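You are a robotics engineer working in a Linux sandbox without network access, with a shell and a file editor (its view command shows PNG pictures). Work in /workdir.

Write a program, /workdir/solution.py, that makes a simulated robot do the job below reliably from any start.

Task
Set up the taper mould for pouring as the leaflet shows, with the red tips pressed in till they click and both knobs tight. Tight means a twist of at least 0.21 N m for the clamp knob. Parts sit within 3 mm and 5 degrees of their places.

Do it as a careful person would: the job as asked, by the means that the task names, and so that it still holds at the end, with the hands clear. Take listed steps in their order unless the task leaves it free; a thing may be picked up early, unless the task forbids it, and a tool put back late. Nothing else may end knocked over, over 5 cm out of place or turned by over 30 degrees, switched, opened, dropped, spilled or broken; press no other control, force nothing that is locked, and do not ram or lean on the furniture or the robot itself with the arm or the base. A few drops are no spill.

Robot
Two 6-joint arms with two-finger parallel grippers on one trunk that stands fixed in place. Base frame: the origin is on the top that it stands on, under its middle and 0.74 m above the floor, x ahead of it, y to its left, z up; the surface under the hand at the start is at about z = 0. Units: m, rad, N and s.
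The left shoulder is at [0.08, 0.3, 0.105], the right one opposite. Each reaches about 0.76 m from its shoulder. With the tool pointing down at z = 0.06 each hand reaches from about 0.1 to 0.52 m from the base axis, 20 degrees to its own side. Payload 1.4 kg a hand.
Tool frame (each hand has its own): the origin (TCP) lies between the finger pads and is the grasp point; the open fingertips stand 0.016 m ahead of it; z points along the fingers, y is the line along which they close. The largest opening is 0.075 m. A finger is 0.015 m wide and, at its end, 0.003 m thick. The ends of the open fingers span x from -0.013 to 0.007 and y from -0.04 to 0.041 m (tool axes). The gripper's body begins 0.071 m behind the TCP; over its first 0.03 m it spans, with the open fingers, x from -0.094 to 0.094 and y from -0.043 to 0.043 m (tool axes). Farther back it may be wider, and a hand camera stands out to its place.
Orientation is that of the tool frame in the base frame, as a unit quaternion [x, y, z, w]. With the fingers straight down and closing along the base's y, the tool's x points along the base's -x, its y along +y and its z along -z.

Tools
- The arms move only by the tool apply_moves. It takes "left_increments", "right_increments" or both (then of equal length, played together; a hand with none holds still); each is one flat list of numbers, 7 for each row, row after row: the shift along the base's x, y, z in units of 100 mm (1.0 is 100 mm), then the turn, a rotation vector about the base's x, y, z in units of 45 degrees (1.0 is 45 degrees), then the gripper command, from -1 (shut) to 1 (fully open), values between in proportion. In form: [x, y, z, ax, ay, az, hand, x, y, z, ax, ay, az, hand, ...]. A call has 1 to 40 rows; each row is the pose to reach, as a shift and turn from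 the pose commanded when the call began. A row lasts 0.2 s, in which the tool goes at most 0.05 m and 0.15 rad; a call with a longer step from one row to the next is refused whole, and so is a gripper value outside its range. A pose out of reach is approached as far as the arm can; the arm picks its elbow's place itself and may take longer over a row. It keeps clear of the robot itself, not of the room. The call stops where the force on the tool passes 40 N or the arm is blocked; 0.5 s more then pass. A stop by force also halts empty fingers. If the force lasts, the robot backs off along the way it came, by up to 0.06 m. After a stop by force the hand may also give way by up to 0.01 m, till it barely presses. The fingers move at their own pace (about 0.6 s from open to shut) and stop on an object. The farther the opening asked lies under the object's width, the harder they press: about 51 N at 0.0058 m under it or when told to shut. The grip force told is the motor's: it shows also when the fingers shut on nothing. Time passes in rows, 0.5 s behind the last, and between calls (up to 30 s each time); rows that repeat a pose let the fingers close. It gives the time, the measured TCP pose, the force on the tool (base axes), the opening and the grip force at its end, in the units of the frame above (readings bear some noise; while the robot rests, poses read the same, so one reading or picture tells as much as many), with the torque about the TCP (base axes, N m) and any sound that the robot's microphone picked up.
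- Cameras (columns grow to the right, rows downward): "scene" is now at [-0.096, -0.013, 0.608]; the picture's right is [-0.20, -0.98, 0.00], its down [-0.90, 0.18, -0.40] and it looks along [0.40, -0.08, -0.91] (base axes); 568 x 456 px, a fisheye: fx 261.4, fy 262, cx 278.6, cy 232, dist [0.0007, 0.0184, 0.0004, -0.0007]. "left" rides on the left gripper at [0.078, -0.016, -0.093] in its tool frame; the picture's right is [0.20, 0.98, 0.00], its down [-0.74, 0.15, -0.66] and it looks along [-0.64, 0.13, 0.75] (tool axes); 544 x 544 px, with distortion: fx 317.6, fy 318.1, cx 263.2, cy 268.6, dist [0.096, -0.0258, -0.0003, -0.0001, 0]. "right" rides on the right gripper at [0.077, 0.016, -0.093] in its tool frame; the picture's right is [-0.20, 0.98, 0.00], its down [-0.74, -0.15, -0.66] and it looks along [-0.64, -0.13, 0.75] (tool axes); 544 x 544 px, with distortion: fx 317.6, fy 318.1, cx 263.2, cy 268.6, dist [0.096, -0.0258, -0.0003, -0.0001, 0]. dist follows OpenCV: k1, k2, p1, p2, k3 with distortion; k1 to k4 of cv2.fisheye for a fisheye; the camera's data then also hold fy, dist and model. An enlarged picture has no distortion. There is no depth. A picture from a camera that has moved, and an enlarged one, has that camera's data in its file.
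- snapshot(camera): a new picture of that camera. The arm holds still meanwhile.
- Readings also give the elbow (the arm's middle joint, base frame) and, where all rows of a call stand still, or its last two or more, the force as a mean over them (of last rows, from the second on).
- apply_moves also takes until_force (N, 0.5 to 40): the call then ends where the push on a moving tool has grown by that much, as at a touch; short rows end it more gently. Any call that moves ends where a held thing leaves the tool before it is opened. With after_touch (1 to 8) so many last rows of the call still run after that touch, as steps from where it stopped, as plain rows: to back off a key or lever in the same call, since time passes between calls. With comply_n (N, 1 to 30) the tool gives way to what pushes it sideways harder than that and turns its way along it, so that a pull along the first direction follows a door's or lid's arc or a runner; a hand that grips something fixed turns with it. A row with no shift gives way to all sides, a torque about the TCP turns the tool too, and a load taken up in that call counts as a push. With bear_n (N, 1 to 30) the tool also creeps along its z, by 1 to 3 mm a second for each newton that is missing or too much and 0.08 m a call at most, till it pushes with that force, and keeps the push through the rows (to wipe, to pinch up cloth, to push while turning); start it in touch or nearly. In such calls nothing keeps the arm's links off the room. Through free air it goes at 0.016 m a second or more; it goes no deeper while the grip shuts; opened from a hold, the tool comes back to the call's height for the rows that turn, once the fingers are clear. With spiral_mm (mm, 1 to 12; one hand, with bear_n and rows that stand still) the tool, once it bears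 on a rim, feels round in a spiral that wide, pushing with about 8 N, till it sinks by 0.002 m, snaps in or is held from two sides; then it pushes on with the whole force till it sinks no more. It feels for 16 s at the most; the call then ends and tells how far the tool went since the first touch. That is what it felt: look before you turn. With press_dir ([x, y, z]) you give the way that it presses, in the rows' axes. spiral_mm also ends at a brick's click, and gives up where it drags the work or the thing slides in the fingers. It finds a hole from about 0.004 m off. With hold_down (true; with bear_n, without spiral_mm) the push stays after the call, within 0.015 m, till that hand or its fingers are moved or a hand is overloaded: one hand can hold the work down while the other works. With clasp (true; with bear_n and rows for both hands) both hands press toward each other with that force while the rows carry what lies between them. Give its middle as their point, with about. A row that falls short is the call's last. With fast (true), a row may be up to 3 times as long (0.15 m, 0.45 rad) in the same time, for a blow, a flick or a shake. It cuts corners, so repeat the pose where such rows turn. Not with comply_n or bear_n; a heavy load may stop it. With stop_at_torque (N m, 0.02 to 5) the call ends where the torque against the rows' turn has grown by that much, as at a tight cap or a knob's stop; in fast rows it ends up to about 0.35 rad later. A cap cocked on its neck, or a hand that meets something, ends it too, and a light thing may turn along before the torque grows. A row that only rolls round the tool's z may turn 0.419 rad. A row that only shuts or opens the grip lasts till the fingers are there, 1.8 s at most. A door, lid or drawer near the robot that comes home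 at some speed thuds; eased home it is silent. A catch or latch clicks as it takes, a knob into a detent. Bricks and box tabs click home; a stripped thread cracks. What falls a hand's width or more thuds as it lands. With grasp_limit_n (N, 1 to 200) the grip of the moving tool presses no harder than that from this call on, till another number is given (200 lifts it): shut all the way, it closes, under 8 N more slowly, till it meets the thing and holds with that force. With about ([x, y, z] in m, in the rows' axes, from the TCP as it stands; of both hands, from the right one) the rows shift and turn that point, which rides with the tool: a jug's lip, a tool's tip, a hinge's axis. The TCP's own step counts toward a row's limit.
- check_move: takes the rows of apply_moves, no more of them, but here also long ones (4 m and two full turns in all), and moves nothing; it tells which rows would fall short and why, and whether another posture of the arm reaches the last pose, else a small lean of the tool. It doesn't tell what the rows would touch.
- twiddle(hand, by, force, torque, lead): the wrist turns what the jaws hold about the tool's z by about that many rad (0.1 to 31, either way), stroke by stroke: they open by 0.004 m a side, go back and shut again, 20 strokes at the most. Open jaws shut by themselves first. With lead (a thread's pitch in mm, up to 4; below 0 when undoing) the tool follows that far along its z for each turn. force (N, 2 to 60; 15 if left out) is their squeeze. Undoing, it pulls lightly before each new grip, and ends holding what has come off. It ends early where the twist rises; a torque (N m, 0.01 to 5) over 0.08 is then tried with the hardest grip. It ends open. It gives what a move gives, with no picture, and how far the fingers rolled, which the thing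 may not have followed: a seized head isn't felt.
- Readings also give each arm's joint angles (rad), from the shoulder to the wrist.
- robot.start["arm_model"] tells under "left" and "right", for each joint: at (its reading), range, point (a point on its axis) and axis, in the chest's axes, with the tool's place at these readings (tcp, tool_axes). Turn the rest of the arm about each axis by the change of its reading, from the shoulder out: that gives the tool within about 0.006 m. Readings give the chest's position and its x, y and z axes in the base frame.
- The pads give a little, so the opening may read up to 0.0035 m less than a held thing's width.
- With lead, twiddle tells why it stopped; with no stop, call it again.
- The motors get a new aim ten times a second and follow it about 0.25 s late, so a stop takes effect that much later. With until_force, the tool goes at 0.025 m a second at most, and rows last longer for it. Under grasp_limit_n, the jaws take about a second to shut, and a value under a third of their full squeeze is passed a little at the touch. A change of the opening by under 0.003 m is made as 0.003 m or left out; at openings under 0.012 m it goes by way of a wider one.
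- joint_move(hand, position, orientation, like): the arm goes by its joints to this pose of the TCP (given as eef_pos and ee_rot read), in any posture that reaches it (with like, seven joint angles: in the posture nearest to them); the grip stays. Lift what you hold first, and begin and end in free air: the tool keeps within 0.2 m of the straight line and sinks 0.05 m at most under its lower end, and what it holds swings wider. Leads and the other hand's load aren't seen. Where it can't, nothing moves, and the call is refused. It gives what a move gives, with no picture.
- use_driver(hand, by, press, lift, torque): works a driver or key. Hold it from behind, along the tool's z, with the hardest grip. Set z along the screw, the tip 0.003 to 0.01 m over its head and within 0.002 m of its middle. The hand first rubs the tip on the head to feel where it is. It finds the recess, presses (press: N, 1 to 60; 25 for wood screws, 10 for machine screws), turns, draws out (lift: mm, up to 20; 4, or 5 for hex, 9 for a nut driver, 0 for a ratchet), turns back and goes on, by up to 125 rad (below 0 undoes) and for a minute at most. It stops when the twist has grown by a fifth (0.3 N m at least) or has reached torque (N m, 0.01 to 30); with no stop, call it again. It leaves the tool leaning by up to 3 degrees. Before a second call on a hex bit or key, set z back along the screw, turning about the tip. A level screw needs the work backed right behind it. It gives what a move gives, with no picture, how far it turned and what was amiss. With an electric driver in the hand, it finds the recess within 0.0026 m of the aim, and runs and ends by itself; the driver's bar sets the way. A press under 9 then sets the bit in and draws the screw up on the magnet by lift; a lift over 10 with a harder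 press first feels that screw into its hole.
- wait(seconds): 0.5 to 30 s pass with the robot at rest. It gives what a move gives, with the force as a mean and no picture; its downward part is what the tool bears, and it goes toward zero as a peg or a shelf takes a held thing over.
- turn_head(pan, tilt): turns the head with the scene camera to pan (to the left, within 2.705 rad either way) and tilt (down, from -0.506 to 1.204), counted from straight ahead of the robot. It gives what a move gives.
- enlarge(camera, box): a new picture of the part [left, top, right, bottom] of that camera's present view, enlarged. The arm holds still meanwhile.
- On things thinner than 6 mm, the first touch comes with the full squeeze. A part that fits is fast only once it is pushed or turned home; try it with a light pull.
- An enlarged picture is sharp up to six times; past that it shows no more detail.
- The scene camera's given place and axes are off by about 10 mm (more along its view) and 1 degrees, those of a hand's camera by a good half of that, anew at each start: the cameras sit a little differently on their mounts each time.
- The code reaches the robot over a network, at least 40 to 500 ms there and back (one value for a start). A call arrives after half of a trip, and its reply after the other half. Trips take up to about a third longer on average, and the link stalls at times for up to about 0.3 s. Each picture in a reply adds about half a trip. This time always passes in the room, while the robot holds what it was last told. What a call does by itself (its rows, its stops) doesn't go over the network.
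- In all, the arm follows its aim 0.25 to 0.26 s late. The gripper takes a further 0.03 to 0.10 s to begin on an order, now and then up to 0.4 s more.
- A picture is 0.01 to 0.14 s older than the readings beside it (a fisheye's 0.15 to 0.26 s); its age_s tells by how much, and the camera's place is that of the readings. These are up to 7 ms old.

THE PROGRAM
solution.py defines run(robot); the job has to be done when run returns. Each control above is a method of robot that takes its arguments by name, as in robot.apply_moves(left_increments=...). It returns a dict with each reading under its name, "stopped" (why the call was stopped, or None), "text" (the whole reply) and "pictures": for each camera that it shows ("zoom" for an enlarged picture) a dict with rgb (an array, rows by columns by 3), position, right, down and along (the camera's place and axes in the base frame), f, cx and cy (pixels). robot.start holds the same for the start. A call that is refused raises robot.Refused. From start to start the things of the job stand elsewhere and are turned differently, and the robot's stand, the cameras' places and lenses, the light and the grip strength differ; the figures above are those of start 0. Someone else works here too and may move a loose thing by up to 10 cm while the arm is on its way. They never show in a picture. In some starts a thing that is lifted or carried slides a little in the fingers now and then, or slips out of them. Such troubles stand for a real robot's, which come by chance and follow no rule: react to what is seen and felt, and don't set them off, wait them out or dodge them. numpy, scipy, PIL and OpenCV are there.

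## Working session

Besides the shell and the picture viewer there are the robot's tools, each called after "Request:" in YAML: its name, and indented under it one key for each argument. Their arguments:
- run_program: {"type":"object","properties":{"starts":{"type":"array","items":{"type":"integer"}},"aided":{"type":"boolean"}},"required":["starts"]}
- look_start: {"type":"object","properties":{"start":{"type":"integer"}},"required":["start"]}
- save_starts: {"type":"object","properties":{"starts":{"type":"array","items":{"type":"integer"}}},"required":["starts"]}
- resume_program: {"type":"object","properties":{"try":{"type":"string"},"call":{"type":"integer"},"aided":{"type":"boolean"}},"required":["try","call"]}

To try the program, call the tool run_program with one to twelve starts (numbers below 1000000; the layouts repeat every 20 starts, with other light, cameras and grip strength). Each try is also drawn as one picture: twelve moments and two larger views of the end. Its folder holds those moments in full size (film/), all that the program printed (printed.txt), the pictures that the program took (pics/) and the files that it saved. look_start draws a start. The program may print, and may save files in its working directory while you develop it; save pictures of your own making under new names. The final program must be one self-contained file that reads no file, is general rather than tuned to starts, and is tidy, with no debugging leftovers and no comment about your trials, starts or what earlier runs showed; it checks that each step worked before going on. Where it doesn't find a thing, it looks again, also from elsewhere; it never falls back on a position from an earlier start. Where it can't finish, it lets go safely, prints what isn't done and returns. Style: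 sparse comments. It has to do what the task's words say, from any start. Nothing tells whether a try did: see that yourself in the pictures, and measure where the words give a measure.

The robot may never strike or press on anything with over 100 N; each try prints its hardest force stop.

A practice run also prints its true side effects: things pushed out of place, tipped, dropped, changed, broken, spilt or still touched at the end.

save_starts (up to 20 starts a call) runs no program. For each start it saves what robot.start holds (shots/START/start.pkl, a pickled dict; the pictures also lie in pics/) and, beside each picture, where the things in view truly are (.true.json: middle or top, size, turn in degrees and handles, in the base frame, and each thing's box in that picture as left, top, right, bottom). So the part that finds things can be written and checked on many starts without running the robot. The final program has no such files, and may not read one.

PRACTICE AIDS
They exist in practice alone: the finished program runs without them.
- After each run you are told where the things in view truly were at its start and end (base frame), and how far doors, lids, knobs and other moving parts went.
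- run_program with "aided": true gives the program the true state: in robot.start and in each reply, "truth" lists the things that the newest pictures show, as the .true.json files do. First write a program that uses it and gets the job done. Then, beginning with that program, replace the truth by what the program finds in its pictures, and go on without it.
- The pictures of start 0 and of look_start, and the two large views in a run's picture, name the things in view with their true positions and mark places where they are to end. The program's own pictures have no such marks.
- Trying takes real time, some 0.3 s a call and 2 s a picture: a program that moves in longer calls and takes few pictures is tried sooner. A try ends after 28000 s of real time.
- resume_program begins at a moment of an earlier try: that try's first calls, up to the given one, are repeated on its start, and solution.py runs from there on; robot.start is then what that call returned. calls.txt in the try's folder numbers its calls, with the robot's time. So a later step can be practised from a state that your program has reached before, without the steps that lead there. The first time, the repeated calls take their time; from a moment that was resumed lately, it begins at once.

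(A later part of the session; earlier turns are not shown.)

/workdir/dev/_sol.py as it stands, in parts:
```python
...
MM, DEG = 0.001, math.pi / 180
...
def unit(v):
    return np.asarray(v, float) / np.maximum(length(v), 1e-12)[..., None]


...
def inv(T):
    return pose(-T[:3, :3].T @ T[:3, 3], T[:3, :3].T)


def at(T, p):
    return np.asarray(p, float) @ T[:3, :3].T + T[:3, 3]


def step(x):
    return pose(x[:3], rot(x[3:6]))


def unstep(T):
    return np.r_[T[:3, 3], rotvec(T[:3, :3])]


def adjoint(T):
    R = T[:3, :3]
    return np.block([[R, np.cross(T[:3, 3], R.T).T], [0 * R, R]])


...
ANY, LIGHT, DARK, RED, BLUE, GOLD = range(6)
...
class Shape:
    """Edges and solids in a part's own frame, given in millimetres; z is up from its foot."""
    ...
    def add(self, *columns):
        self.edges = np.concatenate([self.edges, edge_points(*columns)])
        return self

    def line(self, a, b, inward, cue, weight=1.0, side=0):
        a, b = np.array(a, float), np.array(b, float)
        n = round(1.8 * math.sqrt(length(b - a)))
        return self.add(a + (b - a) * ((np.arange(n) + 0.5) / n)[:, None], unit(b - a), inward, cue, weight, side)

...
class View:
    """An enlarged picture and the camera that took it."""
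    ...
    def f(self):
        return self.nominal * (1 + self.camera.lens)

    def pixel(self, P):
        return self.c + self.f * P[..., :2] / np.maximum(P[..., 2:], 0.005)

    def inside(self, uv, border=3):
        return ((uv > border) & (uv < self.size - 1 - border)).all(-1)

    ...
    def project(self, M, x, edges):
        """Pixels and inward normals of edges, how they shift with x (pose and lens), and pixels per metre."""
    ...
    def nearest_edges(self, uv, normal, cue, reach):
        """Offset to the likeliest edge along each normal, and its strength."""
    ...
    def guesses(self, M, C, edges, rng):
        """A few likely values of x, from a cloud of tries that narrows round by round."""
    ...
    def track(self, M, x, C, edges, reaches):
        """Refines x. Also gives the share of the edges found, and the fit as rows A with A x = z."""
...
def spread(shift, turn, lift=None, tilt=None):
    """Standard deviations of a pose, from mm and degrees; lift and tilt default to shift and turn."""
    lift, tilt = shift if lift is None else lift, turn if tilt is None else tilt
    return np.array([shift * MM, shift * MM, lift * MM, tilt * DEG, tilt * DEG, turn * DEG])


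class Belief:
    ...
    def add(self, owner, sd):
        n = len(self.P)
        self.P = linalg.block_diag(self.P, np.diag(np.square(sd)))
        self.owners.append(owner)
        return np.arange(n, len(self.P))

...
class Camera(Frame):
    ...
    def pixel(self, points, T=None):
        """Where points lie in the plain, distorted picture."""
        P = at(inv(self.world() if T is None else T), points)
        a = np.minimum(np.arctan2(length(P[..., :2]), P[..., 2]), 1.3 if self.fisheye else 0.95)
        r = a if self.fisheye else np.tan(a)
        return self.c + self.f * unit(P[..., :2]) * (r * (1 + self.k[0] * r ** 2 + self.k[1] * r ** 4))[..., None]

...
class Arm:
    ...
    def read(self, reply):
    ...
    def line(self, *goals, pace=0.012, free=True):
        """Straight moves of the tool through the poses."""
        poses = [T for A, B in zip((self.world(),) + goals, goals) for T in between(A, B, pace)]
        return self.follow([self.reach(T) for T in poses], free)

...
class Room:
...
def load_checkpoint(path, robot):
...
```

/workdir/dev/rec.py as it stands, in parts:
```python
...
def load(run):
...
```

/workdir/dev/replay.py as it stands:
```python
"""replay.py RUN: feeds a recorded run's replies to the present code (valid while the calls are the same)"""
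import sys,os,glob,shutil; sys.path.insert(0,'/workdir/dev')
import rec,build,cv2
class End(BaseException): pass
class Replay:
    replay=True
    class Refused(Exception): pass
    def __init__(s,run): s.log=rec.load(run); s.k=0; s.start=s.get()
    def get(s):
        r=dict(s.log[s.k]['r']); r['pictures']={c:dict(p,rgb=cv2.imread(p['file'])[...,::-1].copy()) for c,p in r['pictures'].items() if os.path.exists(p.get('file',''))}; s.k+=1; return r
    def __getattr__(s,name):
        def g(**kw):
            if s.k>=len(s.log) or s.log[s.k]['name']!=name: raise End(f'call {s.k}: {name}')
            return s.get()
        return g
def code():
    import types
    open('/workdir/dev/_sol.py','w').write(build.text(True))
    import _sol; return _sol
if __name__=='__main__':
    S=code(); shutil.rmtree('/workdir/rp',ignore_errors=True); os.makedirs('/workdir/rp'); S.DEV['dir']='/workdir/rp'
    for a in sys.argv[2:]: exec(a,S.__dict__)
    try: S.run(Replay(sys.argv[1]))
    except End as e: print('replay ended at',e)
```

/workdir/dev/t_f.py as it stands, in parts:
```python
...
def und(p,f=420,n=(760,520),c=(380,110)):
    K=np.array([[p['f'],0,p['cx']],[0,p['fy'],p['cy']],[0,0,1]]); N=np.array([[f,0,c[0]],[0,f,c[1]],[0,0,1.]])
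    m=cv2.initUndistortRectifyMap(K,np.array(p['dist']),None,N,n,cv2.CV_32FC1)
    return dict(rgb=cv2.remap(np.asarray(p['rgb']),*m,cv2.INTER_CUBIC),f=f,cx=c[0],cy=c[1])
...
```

```bash
cd /workdir && cat src/7_job.py dev/hooks.py dev/build.py dev/ed.py
```

```text
# ---------------------------------------------------------------- choosing grips

LEANS = np.array([-15, 0, 15, 30, 45, 60, 75]) * DEG
BACK, HOVER = 0.04, 0.009
ROOMY, SNUG = 0.016, 0.008


def grips(kind):
    """Tool poses in a part's frame, each with what speaks against it."""
    found = []
    for hold, lean in itertools.product(kind.holds, [0.0] if kind is KNOB else LEANS):
        T = aim(hold, math.pi / 8 if kind is KNOB else 0, lean)
        pad = PAD * [kind is not KNOB, 1, 1]
        found.append((shifted(T, -T[:3, :3] @ pad), lean ** 2 + 20 * length(hold - kind.holds[0])))
    return found


def rate_grips(room, arm, body, T, tools, lift, opening):
    """For each tool pose in the part's frame, the cost and angle of its best turn about the part's axis."""
    turns = np.arange(0, 6.28, body.kind.period if body.kind.long or not arm.held and body.kind.period else 15 * DEG)
    best, options, postures = [(math.inf, 0.0)] * len(tools), [], []
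    for (k, G), turn in itertools.product(enumerate(tools), turns):
        tool = T @ flat(0, 0, 0, turn) @ G
        poses = [shifted(tool, lift * UP), tool, backed(tool, BACK)]
        if body.kind is KNOB and T[2, 3] > 0.1:
            poses += [turned(tool, a * UP, tool[:3, 3]) for a in (-0.6, 0.6)]
        qs = list(itertools.takewhile(lambda q: q is not None, (ik(arm.hand, P, 0.06) for P in poses)))
        if len(qs) == len(poses):
            options.append((k, turn))
            postures.append(qs)
    if options:
        Q = np.array(postures)
        d = room.clearance(arm, Q.reshape(-1, 6), opening, body).reshape(*Q.shape[:2], -1).min(1)
        margin = np.minimum(Q - LOW, HIGH - Q).min(1)
        margin[:, 2] = np.minimum(margin[:, 2], (Q[..., 2].min(1) - CRANK) / 2.5)
        near = (1 - ramp(d, 0, 0.016)) ** 2
        cost = 2 * near.max(1) + 0.3 * near.sum(1) + 2 * ((1 - ramp(margin, 0.05, 0.5)) ** 2).sum(1)
        cost += 0.5 * (Q[:, 1, 4] - math.pi / 2) ** 2 + 0.1 * Q[:, 1, 5] ** 2
        cost += 3000 * np.maximum(-d.min(1), 0)
        for (k, turn), c in zip(options, np.where(d.min(1) > -2.5 * MM, cost, math.inf)):
            best[k] = min(best[k], (c, turn))
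    return best


def plan(room, body, goal, lift):
    """The arm and the grip that suit both where the part is and where it goes."""
    kind, choices = body.kind, []
    tools, costs = zip(*grips(kind))
    for arm in room.arms:
        was, arm.calibrated = arm.calibrated, True
        picks = rate_grips(room, arm, body, body.world(), tools, kind.draw, kind.width + ROOMY)
        places = rate_grips(room, arm, body, goal, tools, lift, kind.width + SNUG)
        arm.calibrated = was
        choices += [(cost + pick[0] + 1.5 * place[0] + 0.5 * (not was), arm, flat(0, 0, 0, pick[1]) @ G)
                    for G, cost, pick, place in zip(tools, costs, picks, places)]
    return min(choices, key=lambda choice: choice[0])


# ---------------------------------------------------------------- the job

SLIDE = spread(1.5, 1.5)


class Job:
    def __init__(self, robot):
        self.robot, self.room = robot, Room(robot)
        self.finder = Finder(self.room)

    def begin(self):
        for arm in self.room.arms:
            arm.follow(np.linspace(arm.posture(), PARK, 19)[1:])
        self.room.turn_head(0.0, 1.1)
        self.finder.search()
        state(self.room)  # dev

    def calibrate(self, arm):
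        """Looks at the base from several sides, which shows the errors of the arm and its camera."""
        room, base = self.room, self.room.base
        arm.opening = WIDEST
        postures = np.vstack([room.viewpoints(arm, at(base.world(), (x, 0, 0.03))) for x in (-0.08, 0, 0.08)])
        uv = np.array([arm.camera.pixel(base.corners(), fk(arm.hand, q) @ arm.camera.T) for q in postures])
        framed = -np.maximum(np.abs(uv - arm.camera.c) / arm.camera.c - 0.9, 0).sum((1, 2))
        score, fits = framed - 0.3 * length(postures - arm.posture()), 0
        novelty = np.full(len(postures), np.inf)
        for _ in range(9):
            q = postures[score.argmax()]
            room.travel(arm, q)
            fits += bool(room.see(room.look(arm.camera, base.corners()), base))
            novelty = np.minimum(novelty, length(postures - q))
            score = novelty + 0.15 * framed
            if fits == 6:
                break
        if fits < 4:
            raise Trouble("the base is not seen")
        arm.calibrated = True
        note("calibrated", arm.hand, arm.errors[0] / DEG, arm.camera.T[:3, 3] / MM)  # dev
        state(room, [base])  # dev

    def check(self, camera, body, doubt=None, view=None):
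        """Looks at a body; where it doesn't fit, tries again allowing for doubt."""
        room = self.room
        view = view or room.look(camera, [kin.corners() for kin in room.family(body)])
        seen = room.see(view, body)
        return room.see(view, body, 0.55, doubt) if seen is False and doubt is not None else seen

    def pick(self, arm, body, G):
        room, kind = self.room, body.kind
        arm.opening = min(kind.width + ROOMY, WIDEST)
        room.travel(arm, arm.reach(backed(body.world() @ G, BACK)))
        view = room.look(arm.camera, [kin.corners() for kin in room.family(body.parent or body)])
        if body.parent:
            self.check(arm.camera, body.parent, spread(4, 2, 0.1, 0.1), view)
        if not self.check(arm.camera, body, spread(4, 2, 0.1, 0.1), view):
            raise Trouble(f"the {kind.name} is not where it was")
        state(room, [body])  # dev
        tool = body.world() @ G
        arm.line(backed(tool, BACK * 0.7), tool, pace=0.006)
        self.check(arm.camera, body)
        note("at grip", unstep(inv(body.world() @ G) @ arm.world())[:3] / MM)  # dev
        arm.grip(kind.squeeze)
        note("shut", arm.gap / MM, arm.reply[arm.hand + "_grip_force"])  # dev
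        if not kind.width - 5 * MM < arm.gap < kind.width + 4 * MM:
            raise Trouble(f"the {kind.name} is not gripped")
        body.attach(arm)
        arm.held, body.seated = body, False
        self.centre(body, spread(0.7, 1))
        arm.line(shifted(arm.world(), kind.draw * UP), pace=0.005, free=False)
        if not self.check(arm.camera, body, 3 * SLIDE):
            raise Trouble(f"the {kind.name} is not in the hand")
        note("in hand", unstep(inv(G) @ inv(body.T))[:3] / MM, unstep(inv(G) @ inv(body.T))[3:] / DEG)  # dev

    def centre(self, body, sd):
        """Takes in that the jaws have centred and squared what they hold."""
        def residual(T):
            hold = at(inv(T), PAD) * [body.kind.long, 0, 1]
            return np.array([at(T, hold)[1], T[1, 2], T[1, 0] * body.kind.long])

        body.loosen(sd + [2 * MM, 2 * MM, 0, 0, 0, 2 * DEG * body.kind.long], pose(at(inv(body.T), PAD)))
        body.constrain(residual, [0.4 * MM, 0.5 * DEG, 0.5 * DEG])

    def sight(self, arm, body, guide, seat):
        """Looks at the held part and the place it goes to, with the hand's camera and from above."""
        room = self.room
        if arm.gap < body.kind.width - 8 * MM:
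            raise Trouble(f"the {body.kind.name} has slipped out")
        spots = [body.corners(), at(guide.world() @ seat, np.array([body.kind.low, body.kind.high]) * 1.5)]
        for camera, points in ((arm.camera, guide.corners()), (arm.camera, None), (room.scene, guide.corners())):
            view = room.look(camera, np.vstack(spots if points is None else spots + [points]))
            if points is not None and self.check(camera, room.base, spread(2, 1, 0.1, 0.1), view) is False:
                note("base not seen")  # dev
            if guide is not room.base or points is None:
                self.check(camera, guide, None, view)
            self.check(camera, body, 2 * SLIDE, view)

    def place(self, arm, body, guide, seat):
        room, kind = self.room, body.kind
        top = kind.ledges[0] + HOVER
        cost, turn = rate_grips(room, arm, body, guide.world() @ seat, [inv(body.T)], top + 6 * MM, kind.width + SNUG)[0]
        if cost == math.inf:
            raise Trouble(f"the {kind.name} can't be put in as it is held")
        seat = seat @ flat(0, 0, 0, turn)

        def tool(height, x=0.0, y=0.0, yaw=0.0):
            return guide.world() @ seat @ flat(x, y, height, yaw) @ inv(body.T)

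        def miss():
            return unstep(inv(guide.world() @ seat) @ body.world())

        def report(what):  # dev
            m = miss()  # dev
            note(what, (m[:3] / MM).round(2), (m[3:] / DEG).round(2), "F", arm.reply[arm.hand + "_ft_force"], "gap %.1f" % (arm.gap / MM), sounds(arm.reply), *true_of(body))  # dev

        room.travel(arm, arm.reach(tool(top + 6 * MM)))
        arm.line(tool(top), pace=0.003)
        for ledge in kind.ledges:
            depth = ledge - 6 * MM
            for attempt in range(4):
                if attempt or ledge == kind.ledges[0]:
                    self.sight(arm, body, guide, seat)
                    report("hover")  # dev
                if miss()[2] > ledge + 0.02:
                    arm.line(tool(ledge + 0.008), pace=0.006, free=False)
                arm.line(tool(min(ledge + 3 * MM, miss()[2])), tool(depth), pace=0.002, free=False)
                report("down")  # dev
                if miss()[2] < ledge - 1.5 * MM or kind in (TIP, KNOB) or ledge < kind.ledges[0]:
                    break
                a, r = np.linspace(0, 6 * math.pi, 34), np.linspace(0.5, 2.5, 34) * MM
                arm.line(*[tool(depth, s * math.cos(b), s * math.sin(b), kind.long * 5 * s * math.sin(1.6 * b))
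                           for b, s in zip(a, r)], tool(depth), pace=0.01, free=False)
                report("felt")  # dev
                if miss()[2] < ledge - 1.5 * MM:
                    break
                body.loosen(SLIDE / 3, pose(at(inv(body.T), PAD)))
                self.sight(arm, body, guide, seat)
                report("stuck")  # dev
                arm.line(tool(ledge + HOVER + 4 * MM), tool(ledge + HOVER), pace=0.003, free=False)
            else:
                raise Trouble(f"the {kind.name} doesn't go in")
        if kind is KNOB:
            self.screw(arm, body)
        elif kind is TIP:
            arm.grip(30)
            clicked = self.press(arm, at(body.T, (0, 0, 0.012)), (9, 15, 20))
            report("pushed %s" % clicked)  # dev
        else:
            arm.line(tool(-6 * MM), pace=0.005, free=False)
            report("seated")  # dev
            arm.relax()
        self.release(arm, body, guide)
        body.loosen(spread(1, 1, 2))
        self.check(arm.camera, body, spread(2, 2, 6))
        report("released")  # dev
        if kind is TIP and not clicked:
            R = arm.world()[:3, :3]
            arm.opening = 0.0245

            def over(height):
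                return pose(at(body.world(), (0, 0, kind.high[2] + height)) - R @ FINGERTIP, R)

            arm.line(over(0.014), over(0.008), pace=0.005)
            self.check(arm.camera, body)
            arm.line(over(-0.005), pace=0.002, free=False)
            clicked = self.press(arm, FINGERTIP, (12, 20, 27, 33, 35))
            arm.line(over(0.02), pace=0.006, free=False)
            body.loosen(spread(0.5, 1, 2))
            self.check(arm.camera, body, spread(2, 2, 6))
            report("pressed %s" % clicked)  # dev
        body.seated = True
        body.constrain(lambda T: np.r_[T[:2, 3] - seat[:2, 3], T[:2, 2]], [1 * MM, 0.5 * MM, 0.2 * DEG, 0.2 * DEG])

    def press(self, arm, point, forces):
        """Presses down harder and harder; tells whether it clicked."""
        clicked = False
        for force in forces:
            arm.push(-force * UP, point)
            note("   push", force, arm.reply[arm.hand + "_ft_force"], sounds(arm.reply))  # dev
            clicked = "snap" in arm.reply["text"] or "click" in arm.reply["text"]
            if clicked or arm.reply["stopped"]:
                break
        arm.relax()
        arm.relax()
        return clicked

    def screw(self, arm, body):
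        for _ in range(3):
            arm.read(self.robot.twiddle(hand=arm.hand, by=31, force=20, torque=0.3, lead=1.5))
            note(arm.reply["text"])  # dev
            if arm.reply["stopped"]:
                break
        arm.sent, arm.opening = arm.tcp, arm.gap

    def release(self, arm, body, guide):
        body.attach(guide)
        arm.held = None
        arm.open_to(body.kind.width + SNUG)
        arm.line(backed(arm.world(), BACK), pace=0.006)

    def next_pair(self, kind):
        """A waiting part and a free seat, matched from left to right."""
        room = self.room
        guide, parts = room.parts[kind.guide][0], room.parts[kind]
        seats = [pose(p) for p in kind.seats if not any(b.seated and length(b.T[:2, 3] - p[:2]) < 0.015 for b in parts)]
        waiting = [body for body in parts if body.known and not body.seated]
        if not waiting:
            raise Trouble(f"no {kind.name} is found")
        return (max(waiting, key=lambda body: body.middle()[1]), guide,
                max(seats, key=lambda seat: (guide.world() @ seat)[1, 3]))

    def fit(self, kind):
        room = self.room
        body, guide, seat = self.next_pair(kind)
        cost, arm, G = plan(room, body, guide.world() @ seat, kind.ledges[0] + HOVER + 0.01)
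        note("==== PLAN", kind.name, arm.hand, "cost %.1f lean %.0f" % (cost, 180 - tilt_of(G) / DEG), seat[0, 3])  # dev
        if cost == math.inf:
            raise Trouble(f"the {kind.name} is out of reach")
        room.park(room.arms[1 - room.arms.index(arm)])
        if not arm.calibrated:
            self.calibrate(arm)
            checkpoint(self, BASE)  # dev
        self.pick(arm, body, G)
        self.place(arm, body, guide, seat)

    def assemble(self):
        for kind in ORDER:
            while not all(body.seated for body in self.room.parts[kind]):
                checkpoint(self, kind)  # dev
                self.fit(kind)
        for arm in self.room.arms:
            self.room.park(arm)


def run(robot):
    robot = Rec(robot)  # dev
    if resume(robot):  # dev
        return  # dev
    job = Job(robot)
    try:
        job.begin()
        job.assemble()
    except Trouble as trouble:
        print("Not done:", trouble)


# ================================================================ dev hooks
import os, pickle, time, sys
np.set_printoptions(precision=2, suppress=True, linewidth=200)
OPT = {}
DEV = dict(rec=None, log=None, k=0, dir='.')


def note(*a):
    if DEV['log'] is None:
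        DEV['log'] = open(DEV['dir'] + '/notes.txt', 'w')
    r = DEV['rec']
    print(f'[{r.n} {r.t:.0f}s]' if r else '', *a, file=DEV['log'], flush=True)


def trace(view, body, M, x, edges, shown, share, surprise):
    DEV['k'] += 1
    note(f'  see#{DEV["k"]} {view.camera.name} {body.kind.name} n={len(edges)} shown={shown:.2f} share={share:.2f} chi={surprise:.0f}',
         (x[:3] / MM).round(1), (x[3:6] / DEG).round(1))
    if share > 0.4:
        uv, normal, J, scale = view.project(M, x, edges)
        d, s = view.nearest_edges(uv, normal, edges['cue'], max(3, round(np.median(scale) * 1.2 * MM)))
        with open(DEV['dir'] + '/res.pkl', 'ab') as f:
            pickle.dump((DEV['k'], view.camera.name, body.kind.name, edges, (d / scale / MM).astype('f4'), s.astype('f4'), scale.astype('f4')), f)
    if OPT.get('draw', True):
        im = view.rgb[..., ::-1].copy()
        for X, c in ((np.zeros(7), (255, 0, 255)), (x, (0, 255, 0))):
            for p in view.project(M, X, edges)[0]:
                if np.abs(p).max() < 2000:
                    cv2.circle(im, tuple(np.rint(p * 8).astype(int).tolist()), 7, c, -1, cv2.LINE_AA, 3)
        cv2.imwrite(f'{DEV["dir"]}/see{DEV["k"]:04d}.jpg', im, [cv2.IMWRITE_JPEG_QUALITY, 80])


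NAMES = dict(base='mould base', tip='mould tip', brace='tube brace', tube='mould tube', trough='pouring trough',
             knob='clamp knob', bridge='wick bridge', pin='wick pin')


def state(room, only=None):
    truth = DEV['rec'].truth
    for b in room.bodies():
        if only is not None and b not in only:
            continue
        m = b.middle()
        c = [t for t in truth if t['name'] == NAMES.get(b.kind.name)]
        t = min(c, key=lambda t: length(t['centre'] - m)) if c else None
        sd = np.sqrt(np.diag(b.against(None) @ room.belief.P @ b.against(None).T))
        note('   ', b.kind.name, (m / MM).round(1), 'yaw %.1f tilt %.1f' % (yaw_of(b.world()) / DEG, tilt_of(b.world()) / DEG), 'sd', (sd[:3] / MM).round(1),
             *(('true', (np.array(t['centre']) / MM).round(), t['yaw'], t['tilt']) if t and length(t['centre'] - m) < 0.05 else ()))


class Rec:
    def __init__(s, robot):
        s.r, s.Refused, s.start, s.n, s.t, s.truth = robot, robot.Refused, robot.start, 0, 0.0, []
        s.f = None if type(robot).__name__ == 'Replay' else open('log.pkl', 'wb')
        DEV['rec'] = s
        s.put('start', {}, robot.start)

    def put(s, name, kw, r):
        s.t = r.get('time', s.t)
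        t = r.get('truth')
        if t:
            s.truth = t['things'] if isinstance(t, dict) else t
        if s.f:
            d = dict(r, pictures={c: dict(p, rgb=None) for c, p in r.get('pictures', {}).items()})
            pickle.dump(dict(n=s.n, name=name, kw=kw, r=d, tag=''), s.f)
            s.f.flush()

    def __getattr__(s, name):
        if name.startswith('__'):
        f = getattr(s.r, name)

        def g(**kw):
            r = f(**kw)
            s.n += 1
            s.put(name, kw, r)
            return r
        return g


def sounds(r):
    return [l for l in r['text'].splitlines() if not l.startswith(('left', 'right', 'time', 'chest', 'head'))] or ''


def true_of(body):
    m = body.middle()
    c = [t for t in DEV['rec'].truth if t['name'] == NAMES.get(body.kind.name) and length(t['centre'] - m) < 0.02]
    return ('true', c[0]['centre'], c[0]['foot_top_z'], c[0]['tilt']) if c else ()


def _ids():
    g = globals()
    return {k: v for k, v in g.items() if isinstance(v, Kind) or k in ('Job', 'Room', 'Finder', 'Belief', 'Arm', 'Camera', 'Body', 'Shape', 'Frame', 'View', 'Survey')}


def checkpoint(job, kind):
    ids = {id(v): k for k, v in _ids().items()}
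    ids[id(job.robot)] = 'robot'

    class P(pickle.Pickler):
        def persistent_id(s, o):
            return ids.get(id(o))
    for a in job.room.arms:
        a.reply = dict(a.reply, pictures={})
    with open(f'{DEV["dir"]}/cp{DEV["rec"].n:04d}.pkl', 'wb') as f:
        P(f).dump(job)
    if OPT.get('until') == kind.name:
        raise Trouble('until ' + kind.name)


def load_checkpoint(path, robot):
    ids = dict(_ids(), robot=robot)

    class U(pickle.Unpickler):
        def persistent_load(s, k):
            return ids[k]
    return U(open(path, 'rb')).load()


def resume(robot):
    if 'cp' not in OPT:
        return False
    job = load_checkpoint(OPT['cp'], robot)
    robot.n = int(OPT['cp'][-8:-4])
    try:
        (OPT.get('then') or Job.assemble)(job)
    except Trouble as trouble:
        print("Not done:", trouble)
    return True
"""build.py [dev]: concatenate src into solution.py; without dev, lines marked '# dev' are dropped"""
import sys,glob
def text(dev):
    t=''.join(open(f).read() for f in sorted(glob.glob('/workdir/src/[0-9]_*.py')))
    if not dev: return ''.join(l for l in t.splitlines(True) if not l.rstrip().endswith('# dev'))
    return t+open('/workdir/dev/hooks.py').read()
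if __name__=='__main__':
    dev=len(sys.argv)>1
    t=text(dev)+''.join('\n'+a for a in sys.argv[2:])+('\n' if dev else '')
    compile(t,'solution.py','exec'); open('/workdir/solution.py','w').write(t); print(len(t.splitlines()),'lines')
def sub(p,a,b):
    p='/workdir/'+(p if '/' in p else __import__('glob').glob(f'/workdir/src/{p}_*.py')[0][9:])
    t=open(p).read(); assert t.count(a)==1,(p,t.count(a),a); open(p,'w').write(t.replace(a,b))
def cut(p,a,b,new):
    p='/workdir/'+(p if '/' in p else __import__('glob').glob(f'/workdir/src/{p}_*.py')[0][9:])
    t=open(p).read(); i=t.index(a); j=t.index(b,i) if b else len(t); open(p,'w').write(t[:i]+new+t[j:])
```

```bash
cd /workdir && cat dev/t_f.py; ls shots/3 shots/3/pics; ls runs | tail -8; cat dev/rec.py | head -40
```

```text
from replay import *
import pickle
S=code(); globals().update({k:v for k,v in S.__dict__.items() if not k.startswith('__')}); DEV['dir']='/workdir/rp'
def und(p,f=420,n=(760,520),c=(380,110)):
    K=np.array([[p['f'],0,p['cx']],[0,p['fy'],p['cy']],[0,0,1]]); N=np.array([[f,0,c[0]],[0,f,c[1]],[0,0,1.]])
    m=cv2.initUndistortRectifyMap(K,np.array(p['dist']),None,N,n,cv2.CV_32FC1)
    return dict(rgb=cv2.remap(np.asarray(p['rgb']),*m,cv2.INTER_CUBIC),f=f,cx=c[0],cy=c[1])
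if __name__=='__main__':
  ims=[]
  for k in range(20):
    class R: pass
    r=R(); r.start=pickle.load(open(f'/workdir/shots/{k}/start.pkl','rb')); room=Room(r)
    if k<6: print(k,[ (unstep(a.camera.T)*[1e3,1e3,1e3,57.3,57.3,57.3]).round(1) for a in room.arms])
    if k in (14,7,3):
      for a in room.arms:
        p=und(r.start['pictures'][a.hand]); im=np.clip(p['rgb'][...,::-1].astype(float)**.6*11,0,255).astype('u1').copy(); v=View(p,a.camera)
        for s in (-1,1):
            P=np.array([(12,0,-45),(0,0,16),(-18,0,0),(-40,0,-18),(-60,0,-32)])*MM+[0,s*a.gap/2,0]
            cv2.polylines(im,[v.pixel(at(inv(a.camera.T),P)).astype(np.int32)],False,(0,255,0),1)
        ims.append(im[:430,40:720])
  cv2.imwrite('/workdir/pics/m.png',np.vstack([np.hstack(ims[k:k+2]) for k in (0,2,4)]))
shots/3:
pics
start.pkl

shots/3/pics:
000_left.json
000_left.png
000_left.true.json
000_right.json
000_right.png
000_right.true.json
000_scene.json
000_scene.png
000_scene.true.json
013_start0
013_start10
014_start14
015_start14
016_start14
017_start14
018_start14
018_start7
import pickle, time, numpy as np
class Rec:
    """dev-only recorder"""
    def __init__(s, robot):
        s.r=robot; s.Refused=robot.Refused; s.start=robot.start; s.f=open('log.pkl','wb'); s.n=0; s.tag=''
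        s.put('start',{},robot.start)
    def put(s,name,kw,r):
        import cv2
        d={k:v for k,v in r.items() if k!='pictures'}
        d['pictures']={c:{k:(v if k!='rgb' else None) for k,v in p.items()} for c,p in r.get('pictures',{}).items()}
        pickle.dump(dict(n=s.n,name=name,kw=kw,r=d,tag=s.tag),s.f); s.f.flush()
    def __getattr__(s,name):
        f=getattr(s.r,name)
        def g(**kw):
            r=f(**kw); s.n+=1; s.put(name,kw,r); return r
        return g
def load(run):
    import glob, cv2
    d=glob.glob(f'/workdir/runs/{run}*')[0] if not str(run).startswith('/') else run
    out=[]
    with open(d+'/log.pkl','rb') as f:
        while True:
            try: out.append(pickle.load(f))
            except EOFError: break
    files=sorted(glob.glob(d+'/pics/*.png'),key=lambda f:int(f.split('/')[-1].split('_')[0]))
    files=[f for f in files if not f.split('/')[-1].startswith('000_')]
    k=0
    for e in out:
        for c,p in e['r']['pictures'].items():
            if e['name']=='start': p['file']=f'{d}/pics/000_{c}.png'
            elif k<len(files): p['file']=files[k]; k+=1
    return out
def pic(e):
    import cv2
    p=dict(list(e['r']['pictures'].values())[0]); p['rgb']=cv2.imread(p['file'])[...,::-1].copy(); return p
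```

```bash
cd /workdir/dev && cat > t_f2.py <<'E'
from t_f import *
class R: pass
r=R(); r.start=pickle.load(open(f'/workdir/shots/14/start.pkl','rb'))
p=und(r.start['pictures']['right'],f=840,n=(1300,760),c=(640,120))
im=np.clip(p['rgb'][...,::-1].astype(float)**.6*11,0,255).astype('u1').copy()
for x in range(0,1300,100): cv2.putText(im,str(x),(x,12),0,.4,(0,0,255)); cv2.line(im,(x,0),(x,20),(0,0,255))
for y in range(0,760,100): cv2.putText(im,str(y),(0,y),0,.4,(0,0,255)); cv2.line(im,(0,y),(20,y),(0,0,255))
cv2.imwrite('/workdir/pics/m.png',im)
E
python3 t_f2.py
```

```text
(no output)
```

View /workdir/pics/m.png

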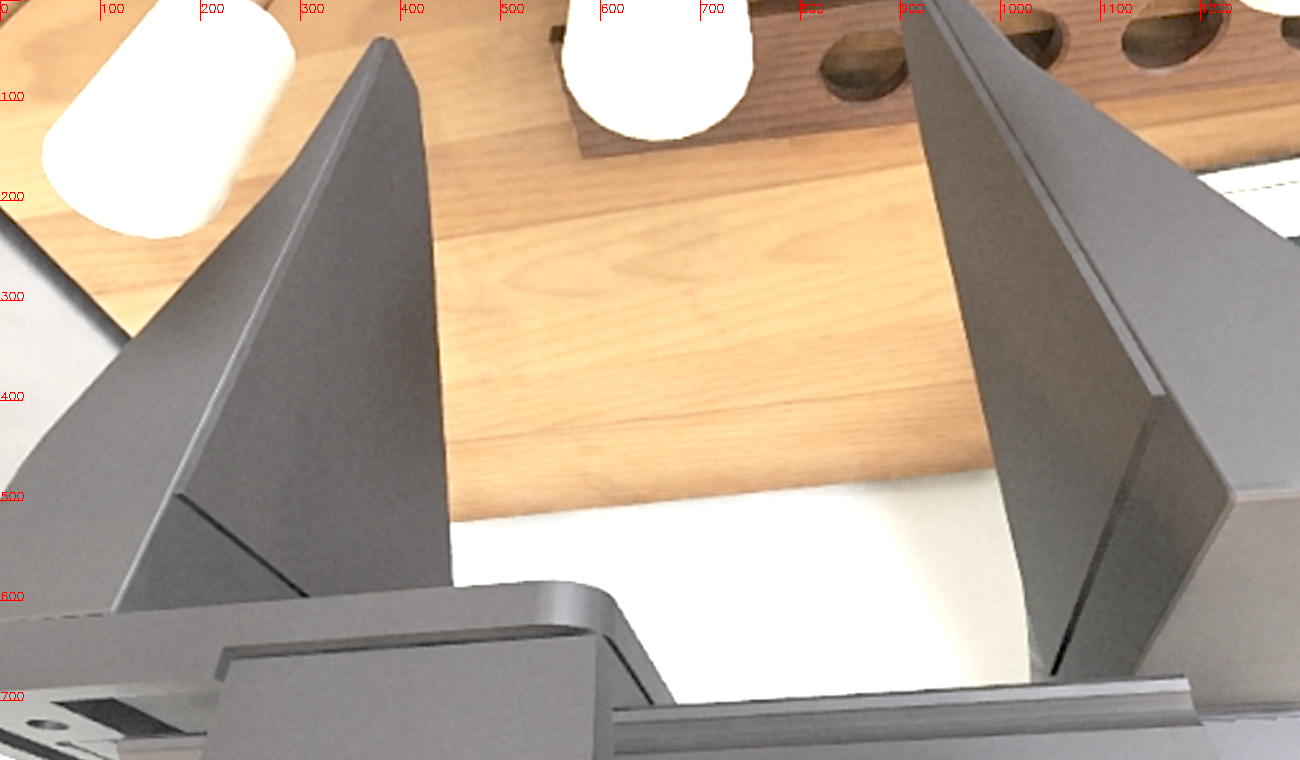

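```bash
cd /workdir/dev && grep calibrated ../runs/01[678]*/notes.txt; cat > t_f3.py <<'E'
from t_f import *
class R: pass
r=R(); r.start=pickle.load(open(f'/workdir/shots/14/start.pkl','rb')); room=Room(r); a=room.arms[1]
job=load_checkpoint('/workdir/runs/018_start14/cp0179.pkl',None)
for T in (a.camera.T, job.room.arms[1].camera.T):
  print(unstep(T)*[1e3,1e3,1e3,57.3,57.3,57.3], a.gap)
  for s,pts in ((-1,[(388,38),(400,50),(419,100),(435,240),(453,585),None,(378,55),(305,210),(178,495)]),(1,[(903,0),(915,130),(997,470),(1028,600),None,(945,10),(1040,180),(1160,393)])):
    for p in pts:
        if p is None: print(' --'); continue
        d=T[:3,:3]@np.r_[(np.array(p)-[640,120])/840,1]; t=(s*.0375-T[1,3])/d[1]; print(s,p,(T[:3,3]+t*d)/MM)
E
python3 t_f3.py
```

```text
../runs/016_start14/notes.txt:[37 52s] calibrated left [-1.39 -0.16  0.58  0.36 -1.32 -0.09] [  83.54  -11.49 -103.16]
../runs/018_start14/notes.txt:[37 51s] calibrated left [-1.16 -0.23  0.27  1.   -1.23  0.09] [  83.67  -11.6  -103.68]
../runs/018_start7/notes.txt:[37 65s] calibrated left [-1.45  0.01  0.45  3.42  1.57  1.46] [ 79.22 -19.23 -94.6 ]
[ 77.49  16.06 -93.64 -29.69 -36.27  97.02] 0.0751
-1 (388, 38) [ 10.97 -37.5   12.94]
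-1 (400, 50) [  7.21 -37.5   14.8 ]
-1 (419, 100) [ -1.83 -37.5   12.96]
-1 (435, 240) [-17.53 -37.5   -3.98]
-1 (453, 585) [-45.65 -37.5  -45.96]
 --
-1 (378, 55) [ 11.72 -37.5    7.56]
-1 (305, 210) [ 13.89 -37.5  -25.82]
-1 (178, 495) [ 15.35 -37.5  -60.32]
1 (903, 0) [11.43 37.5  -1.03]
1 (915, 130) [-5.75 37.5  -7.65]
1 (997, 470) [-24.87  37.5  -46.57]
1 (1028, 600) [-30.96  37.5  -58.53]
 --
1 (945, 10) [ 22.54  37.5  -19.67]
1 (1040, 180) [ 24.54  37.5  -46.7 ]
1 (1160, 393) [ 26.1   37.5  -66.33]
[ 77.49  16.06 -93.64 -29.69 -36.27  97.02] 0.0751
-1 (388, 38) [ 10.97 -37.5   12.94]
-1 (400, 50) [  7.21 -37.5   14.8 ]
-1 (419, 100) [ -1.83 -37.5   12.96]
-1 (435, 240) [-17.53 -37.5   -3.98]
-1 (453, 585) [-45.65 -37.5  -45.96]
 --
-1 (378, 55) [ 11.72 -37.5    7.56]
-1 (305, 210) [ 13.89 -37.5  -25.82]
-1 (178, 495) [ 15.35 -37.5  -60.32]
1 (903, 0) [11.43 37.5  -1.03]
1 (915, 130) [-5.75 37.5  -7.65]
1 (997, 470) [-24.87  37.5  -46.57]
1 (1028, 600) [-30.96  37.5  -58.53]
 --
1 (945, 10) [ 22.54  37.5  -19.67]
1 (1040, 180) [ 24.54  37.5  -46.7 ]
1 (1160, 393) [ 26.1   37.5  -66.33]
```

```bash
cd /workdir/dev && cat > t_f4.py <<'E'
from t_f import *
from scipy.optimize import least_squares
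class R: pass
ZA=np.array([12,0,-15,-40.]); ZC=np.array([12,0,-15,-30,-45.])
# params: back edge x at ZA (4), front x at z=8,-50 (2), thickness at ZC (5), tip z, tip x, inner y offset
p0=np.array([-3,-14,-27,-44, 11,13, 2.5,5,10,17,25, 16,6, 0.])
def shape(p,g):
    s=Shape(); fx=lambda z:p[4]+(p[5]-p[4])*(z-8)/(-58)
    for k in (-1,1):
        y=k*(g/2+p[13])
        for i in range(3):
            a,b=np.array([p[i],y,ZA[i]]),np.array([p[i+1],y,ZA[i+1]]); t=(np.arange(7)+.5)[:,None]/7; s.add(a+(b-a)*t,unit(b-a),(1,0,0),DARK,1)
        for i in range(4):
            a,b=(np.array([fx(ZC[j]),y+k*p[6+j],ZC[j]]) for j in (i,i+1)); t=(np.arange(6)+.5)[:,None]/6; s.add(a+(b-a)*t,unit(b-a),(0,-k,0),DARK,1)
        a,b=np.array([fx(0),y,0]),np.array([fx(-50),y,-50]); t=(np.arange(12)+.5)[:,None]/12; s.add(a+(b-a)*t,unit(b-a),(0,k,0),LIGHT,.5)
        s.add(np.array([[p[12],y+k*d,p[11]] for d in (.5,1,1.5)]),(0,1,0),(.6,0,-.8),DARK,1)
    return s.edges
D=[]
for k in range(20):
    r=R(); r.start=pickle.load(open(f'/workdir/shots/{k}/start.pkl','rb')); room=Room(r)
    for a in room.arms:
        p=und(r.start['pictures'][a.hand],f=500,n=(900,560),c=(450,170)); D.append([View(p,a.camera),a.camera.T.copy(),a.gap/MM,np.zeros(6),k,a.hand])
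rng=np.random.default_rng(0); p=p0
sd=np.r_[spread(5,.6,9),.004]
for it in range(7):
    obs=[]
    for d in D:
        v,T,g=d[:3]; e=shape(p,g); M=inv(T); H=linalg.block_diag(-adjoint(T),1); C=H@np.diag(sd**2)@H.T
        fits=[v.track(M,x,C,e,(8,5,3) if it<3 else (5,3,2)) for x in v.guesses(M,C,e,rng)]
        x,share=max(fits,key=lambda f:f[1])[:2]
        uv,n,J,sc=v.project(M,x,e); o,st=v.nearest_edges(uv,n,e['cue'],8 if it<3 else 3)
        obs.append((uv+o[:,None]*n,n,np.minimum(st/.2,1)*e['weight']*v.inside(uv),share)); d[3]=unstep(inv(T)@inv(M@step(x)))
    def res(q):
        out=[(q[:14]-p0)/8]
        for i,(d,(uv,n,w,sh)) in enumerate(zip(D,obs)):
            c=q[14+6*i:20+6*i]*sd[:6]; P=at(inv(d[1]@step(c)),shape(q[:14],d[2])['point'])
            e=((d[0].pixel(P)-uv)*n).sum(1)/.5; out+=[np.sqrt(w)*np.sign(e)*np.sqrt(4*np.log1p(e*e/4))*.6,c/sd[:6]]
        return np.concatenate(out)
    q=np.r_[p,np.concatenate([d[3]/sd[:6] for d in D])]
    m=len(obs[0][0])+6; sp=np.zeros((14+40*m,len(q))); sp[:,:14]=1
    for i in range(40): sp[14+i*m:14+(i+1)*m,14+6*i:20+6*i]=1
    q=least_squares(res,q,jac_sparsity=sp,max_nfev=15,x_scale='jac').x; p=q[:14]
    print(p.round(1),'share',np.percentile([o[3] for o in obs],[0,10,50]).round(2))
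c=q[14:].reshape(40,6)*sd[:6]/[MM,MM,MM,DEG,DEG,DEG]; print(c.mean(0),c.std(0)); 
for i in (28,29,14,15): print(D[i][4:], (D[i][1]@step(q[14+6*i:20+6*i]*sd[:6]))[:3,3]/MM)
np.save('/workdir/rp/fing.npy',p)
ims=[]
for i in (0,7,28,29):
    v,T,g=D[i][:3]; im=np.clip(v.rgb[...,::-1].astype(float)**.6*11,0,255).astype('u1').copy()
    for u in v.pixel(at(inv(T@step(q[14+6*i:20+6*i]*sd[:6])),shape(p,g)['point'])): cv2.circle(im,tuple(np.rint(u*8).astype(int).tolist()),9,(0,255,0),-1,cv2.LINE_AA,3)
    ims.append(im[60:500,100:820])
cv2.imwrite('/workdir/pics/m.png',np.vstack([np.hstack(ims[k:k+2]) for k in (0,2)]))
E
time python3 t_f4.py
```

```text
[-16.8 -26.  -35.  -51.5   4.6   8.9   4.1   5.2   8.5  13.7  18.3   6.2   7.8   0.7] share [0.4  0.43 0.49]
[-22.2 -30.3 -39.9 -56.3   2.5   8.4   4.5   5.4   8.3  13.1  17.8  16.2   0.2   3.1] share [0.69 0.79 0.85]
[-23.4 -31.4 -41.1 -57.4   1.9   8.1   4.7   5.5   8.3  13.   17.5   9.5   5.1   4.1] share [0.69 0.8  0.88]
[-22.8 -30.7 -40.4 -56.7   2.2   8.4   4.6   5.4   8.   12.7  17.2  14.    2.1   4.1] share [0.67 0.78 0.87]
[-21.1 -29.2 -38.9 -55.1   2.8   8.9   4.5   5.2   7.6  12.4  16.9  15.5   0.9   3.8] share [0.7  0.8  0.89]
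[-17.7 -26.  -35.6 -51.9   3.9  10.1   4.2   5.    7.   11.7  16.3  17.1  -0.4   2.8] share [0.7  0.79 0.89]
[-13.  -21.8 -31.4 -47.7   5.5  11.6   3.8   4.6   6.4  11.   15.6  18.9  -1.5   1.3] share [0.55 0.8  0.89]
[-0.32  0.19 -2.01  0.13  0.21  0.01] [3.53 2.91 8.02 0.52 0.36 1.01]
[14, 'left'] [  85.15  -12.12 -106.05]
[14, 'right'] [ 72.62  14.84 -89.33]
[7, 'left'] [ 80.42 -20.53 -97.51]
[7, 'right'] [ 75.9   13.74 -90.21]
real	1m14.093s
user	1m13.387s
sys	0m0.898s
```

View /workdir/pics/m.png

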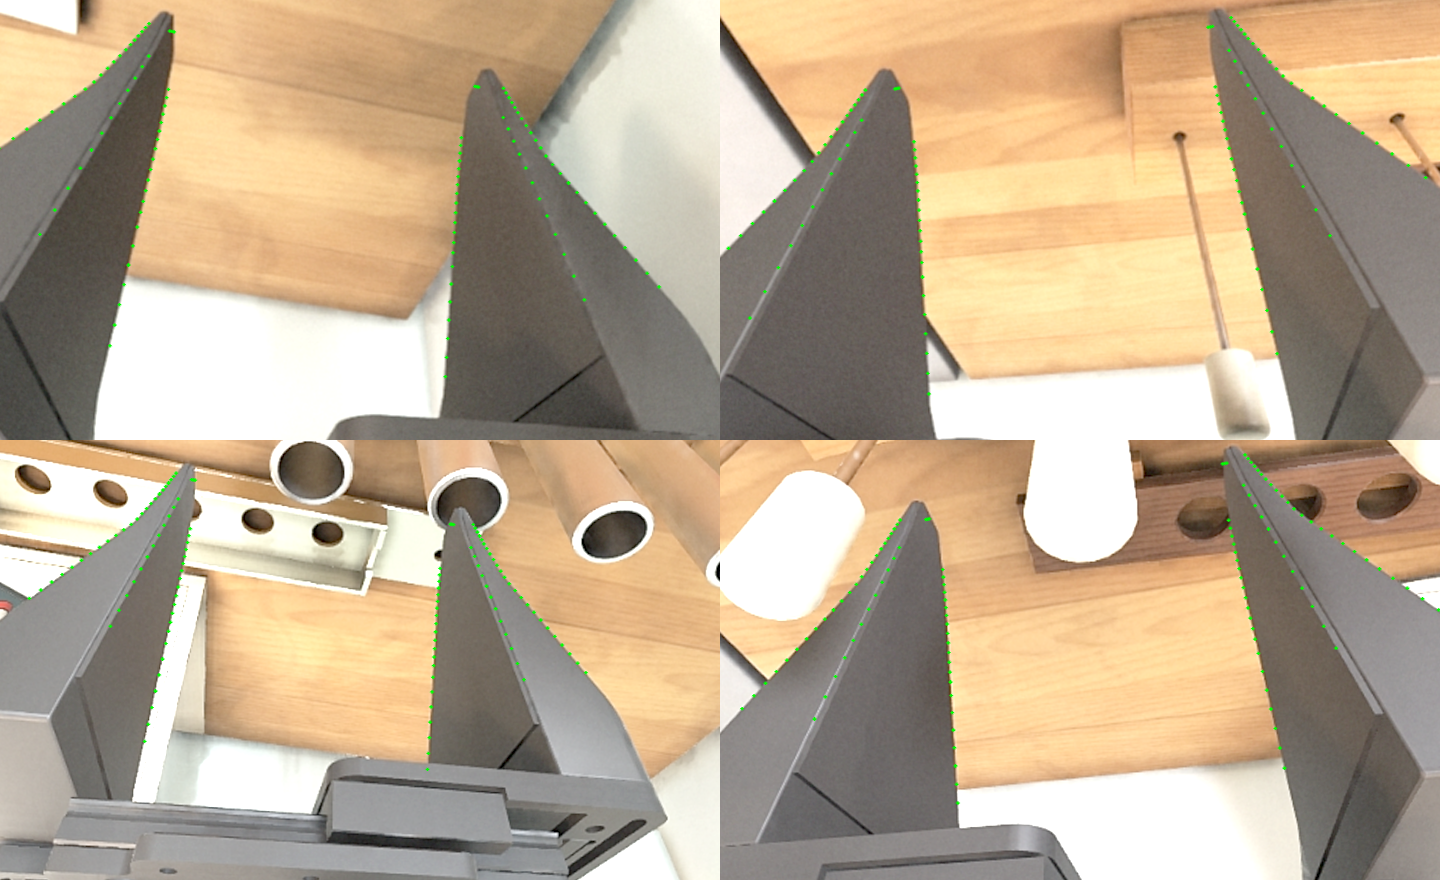

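```bash
cd /workdir/dev && sed -i 's/p0=np.array(.*/p0=np.array([-12,-21,-31,-47, 6,12, 3.5,4.6,6.4,11,15.6, 17,4, 0.])/; s/y=k\*(g\/2+p\[13\])/y=k*g\/2/; s/(.6,0,-.8),DARK/(-.6,0,-.8),DARK/; s/for it in range(7)/for it in range(4)/; s/max_nfev=15/max_nfev=40/' t_f4.py && python3 - <<'E'
t=open('t_f4.py').read()
t=t.replace("s.add(np.array([[p[12],y+k*d,p[11]] for d in (.5,1,1.5)]),(0,1,0),(-.6,0,-.8),DARK,1)","s.add(np.array([[p[12],y+k*d,p[11]] for d in (1,1.2,1.5)]),(0,1,0),(-.6,0,-.8),DARK,1)")
t=t.replace("e['cue'],8 if it<3 else 3)","e['cue'],8 if it<2 else 3)")
t=t.replace("    ims.append(im[60:500,100:820])","""    for kk in (-1,1):
        for z in (16,10,0):
            for x in (-13,-7,0,7):
                u=v.pixel(at(inv(T@step(q[14+6*i:20+6*i]*sd[:6])),np.array([x,kk*g/2,z])*MM)); cv2.circle(im,tuple(np.rint(u*8).astype(int).tolist()),9,(0,0,255),-1,cv2.LINE_AA,3)
    u=v.pixel(at(inv(T@step(q[14+6*i:20+6*i]*sd[:6])),np.array([0,(-1 if i%2 else 1)*g/2,8])*MM)).astype(int)
    ims.append(cv2.resize(im[u[1]-60:u[1]+60,u[0]-70:u[0]+70],None,fx=3,fy=3,interpolation=cv2.INTER_CUBIC))""")
open('t_f4.py','w').write(t)
E
python3 t_f4.py
```

```text
[ -9.8 -19.2 -28.9 -45.3   6.1  11.9   3.3   4.3   6.   10.7  15.3  14.1   5.8   0. ] share [0.6  0.8  0.91]
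[ -8.9 -18.8 -28.5 -44.9   6.3  11.8   3.1   4.3   5.9  10.6  15.3  14.6   5.7   0. ] share [0.72 0.84 0.91]
[ -8.8 -18.8 -28.4 -44.8   6.5  12.    3.    4.2   5.8  10.5  15.2  13.9   6.    0. ] share [0.75 0.83 0.91]
[ -8.7 -18.7 -28.3 -44.6   6.6  12.1   3.    4.2   5.8  10.4  15.2  14.    6.    0. ] share [0.73 0.8  0.89]
[-0.2   0.41 -0.07  0.1   0.17  0.05] [3.5  2.82 7.78 0.51 0.37 0.95]
[14, 'left'] [  83.88  -11.14 -104.36]
[14, 'right'] [ 71.33  14.24 -88.39]
[7, 'left'] [ 79.09 -19.36 -96.14]
[7, 'right'] [ 74.62  13.12 -88.95]
```

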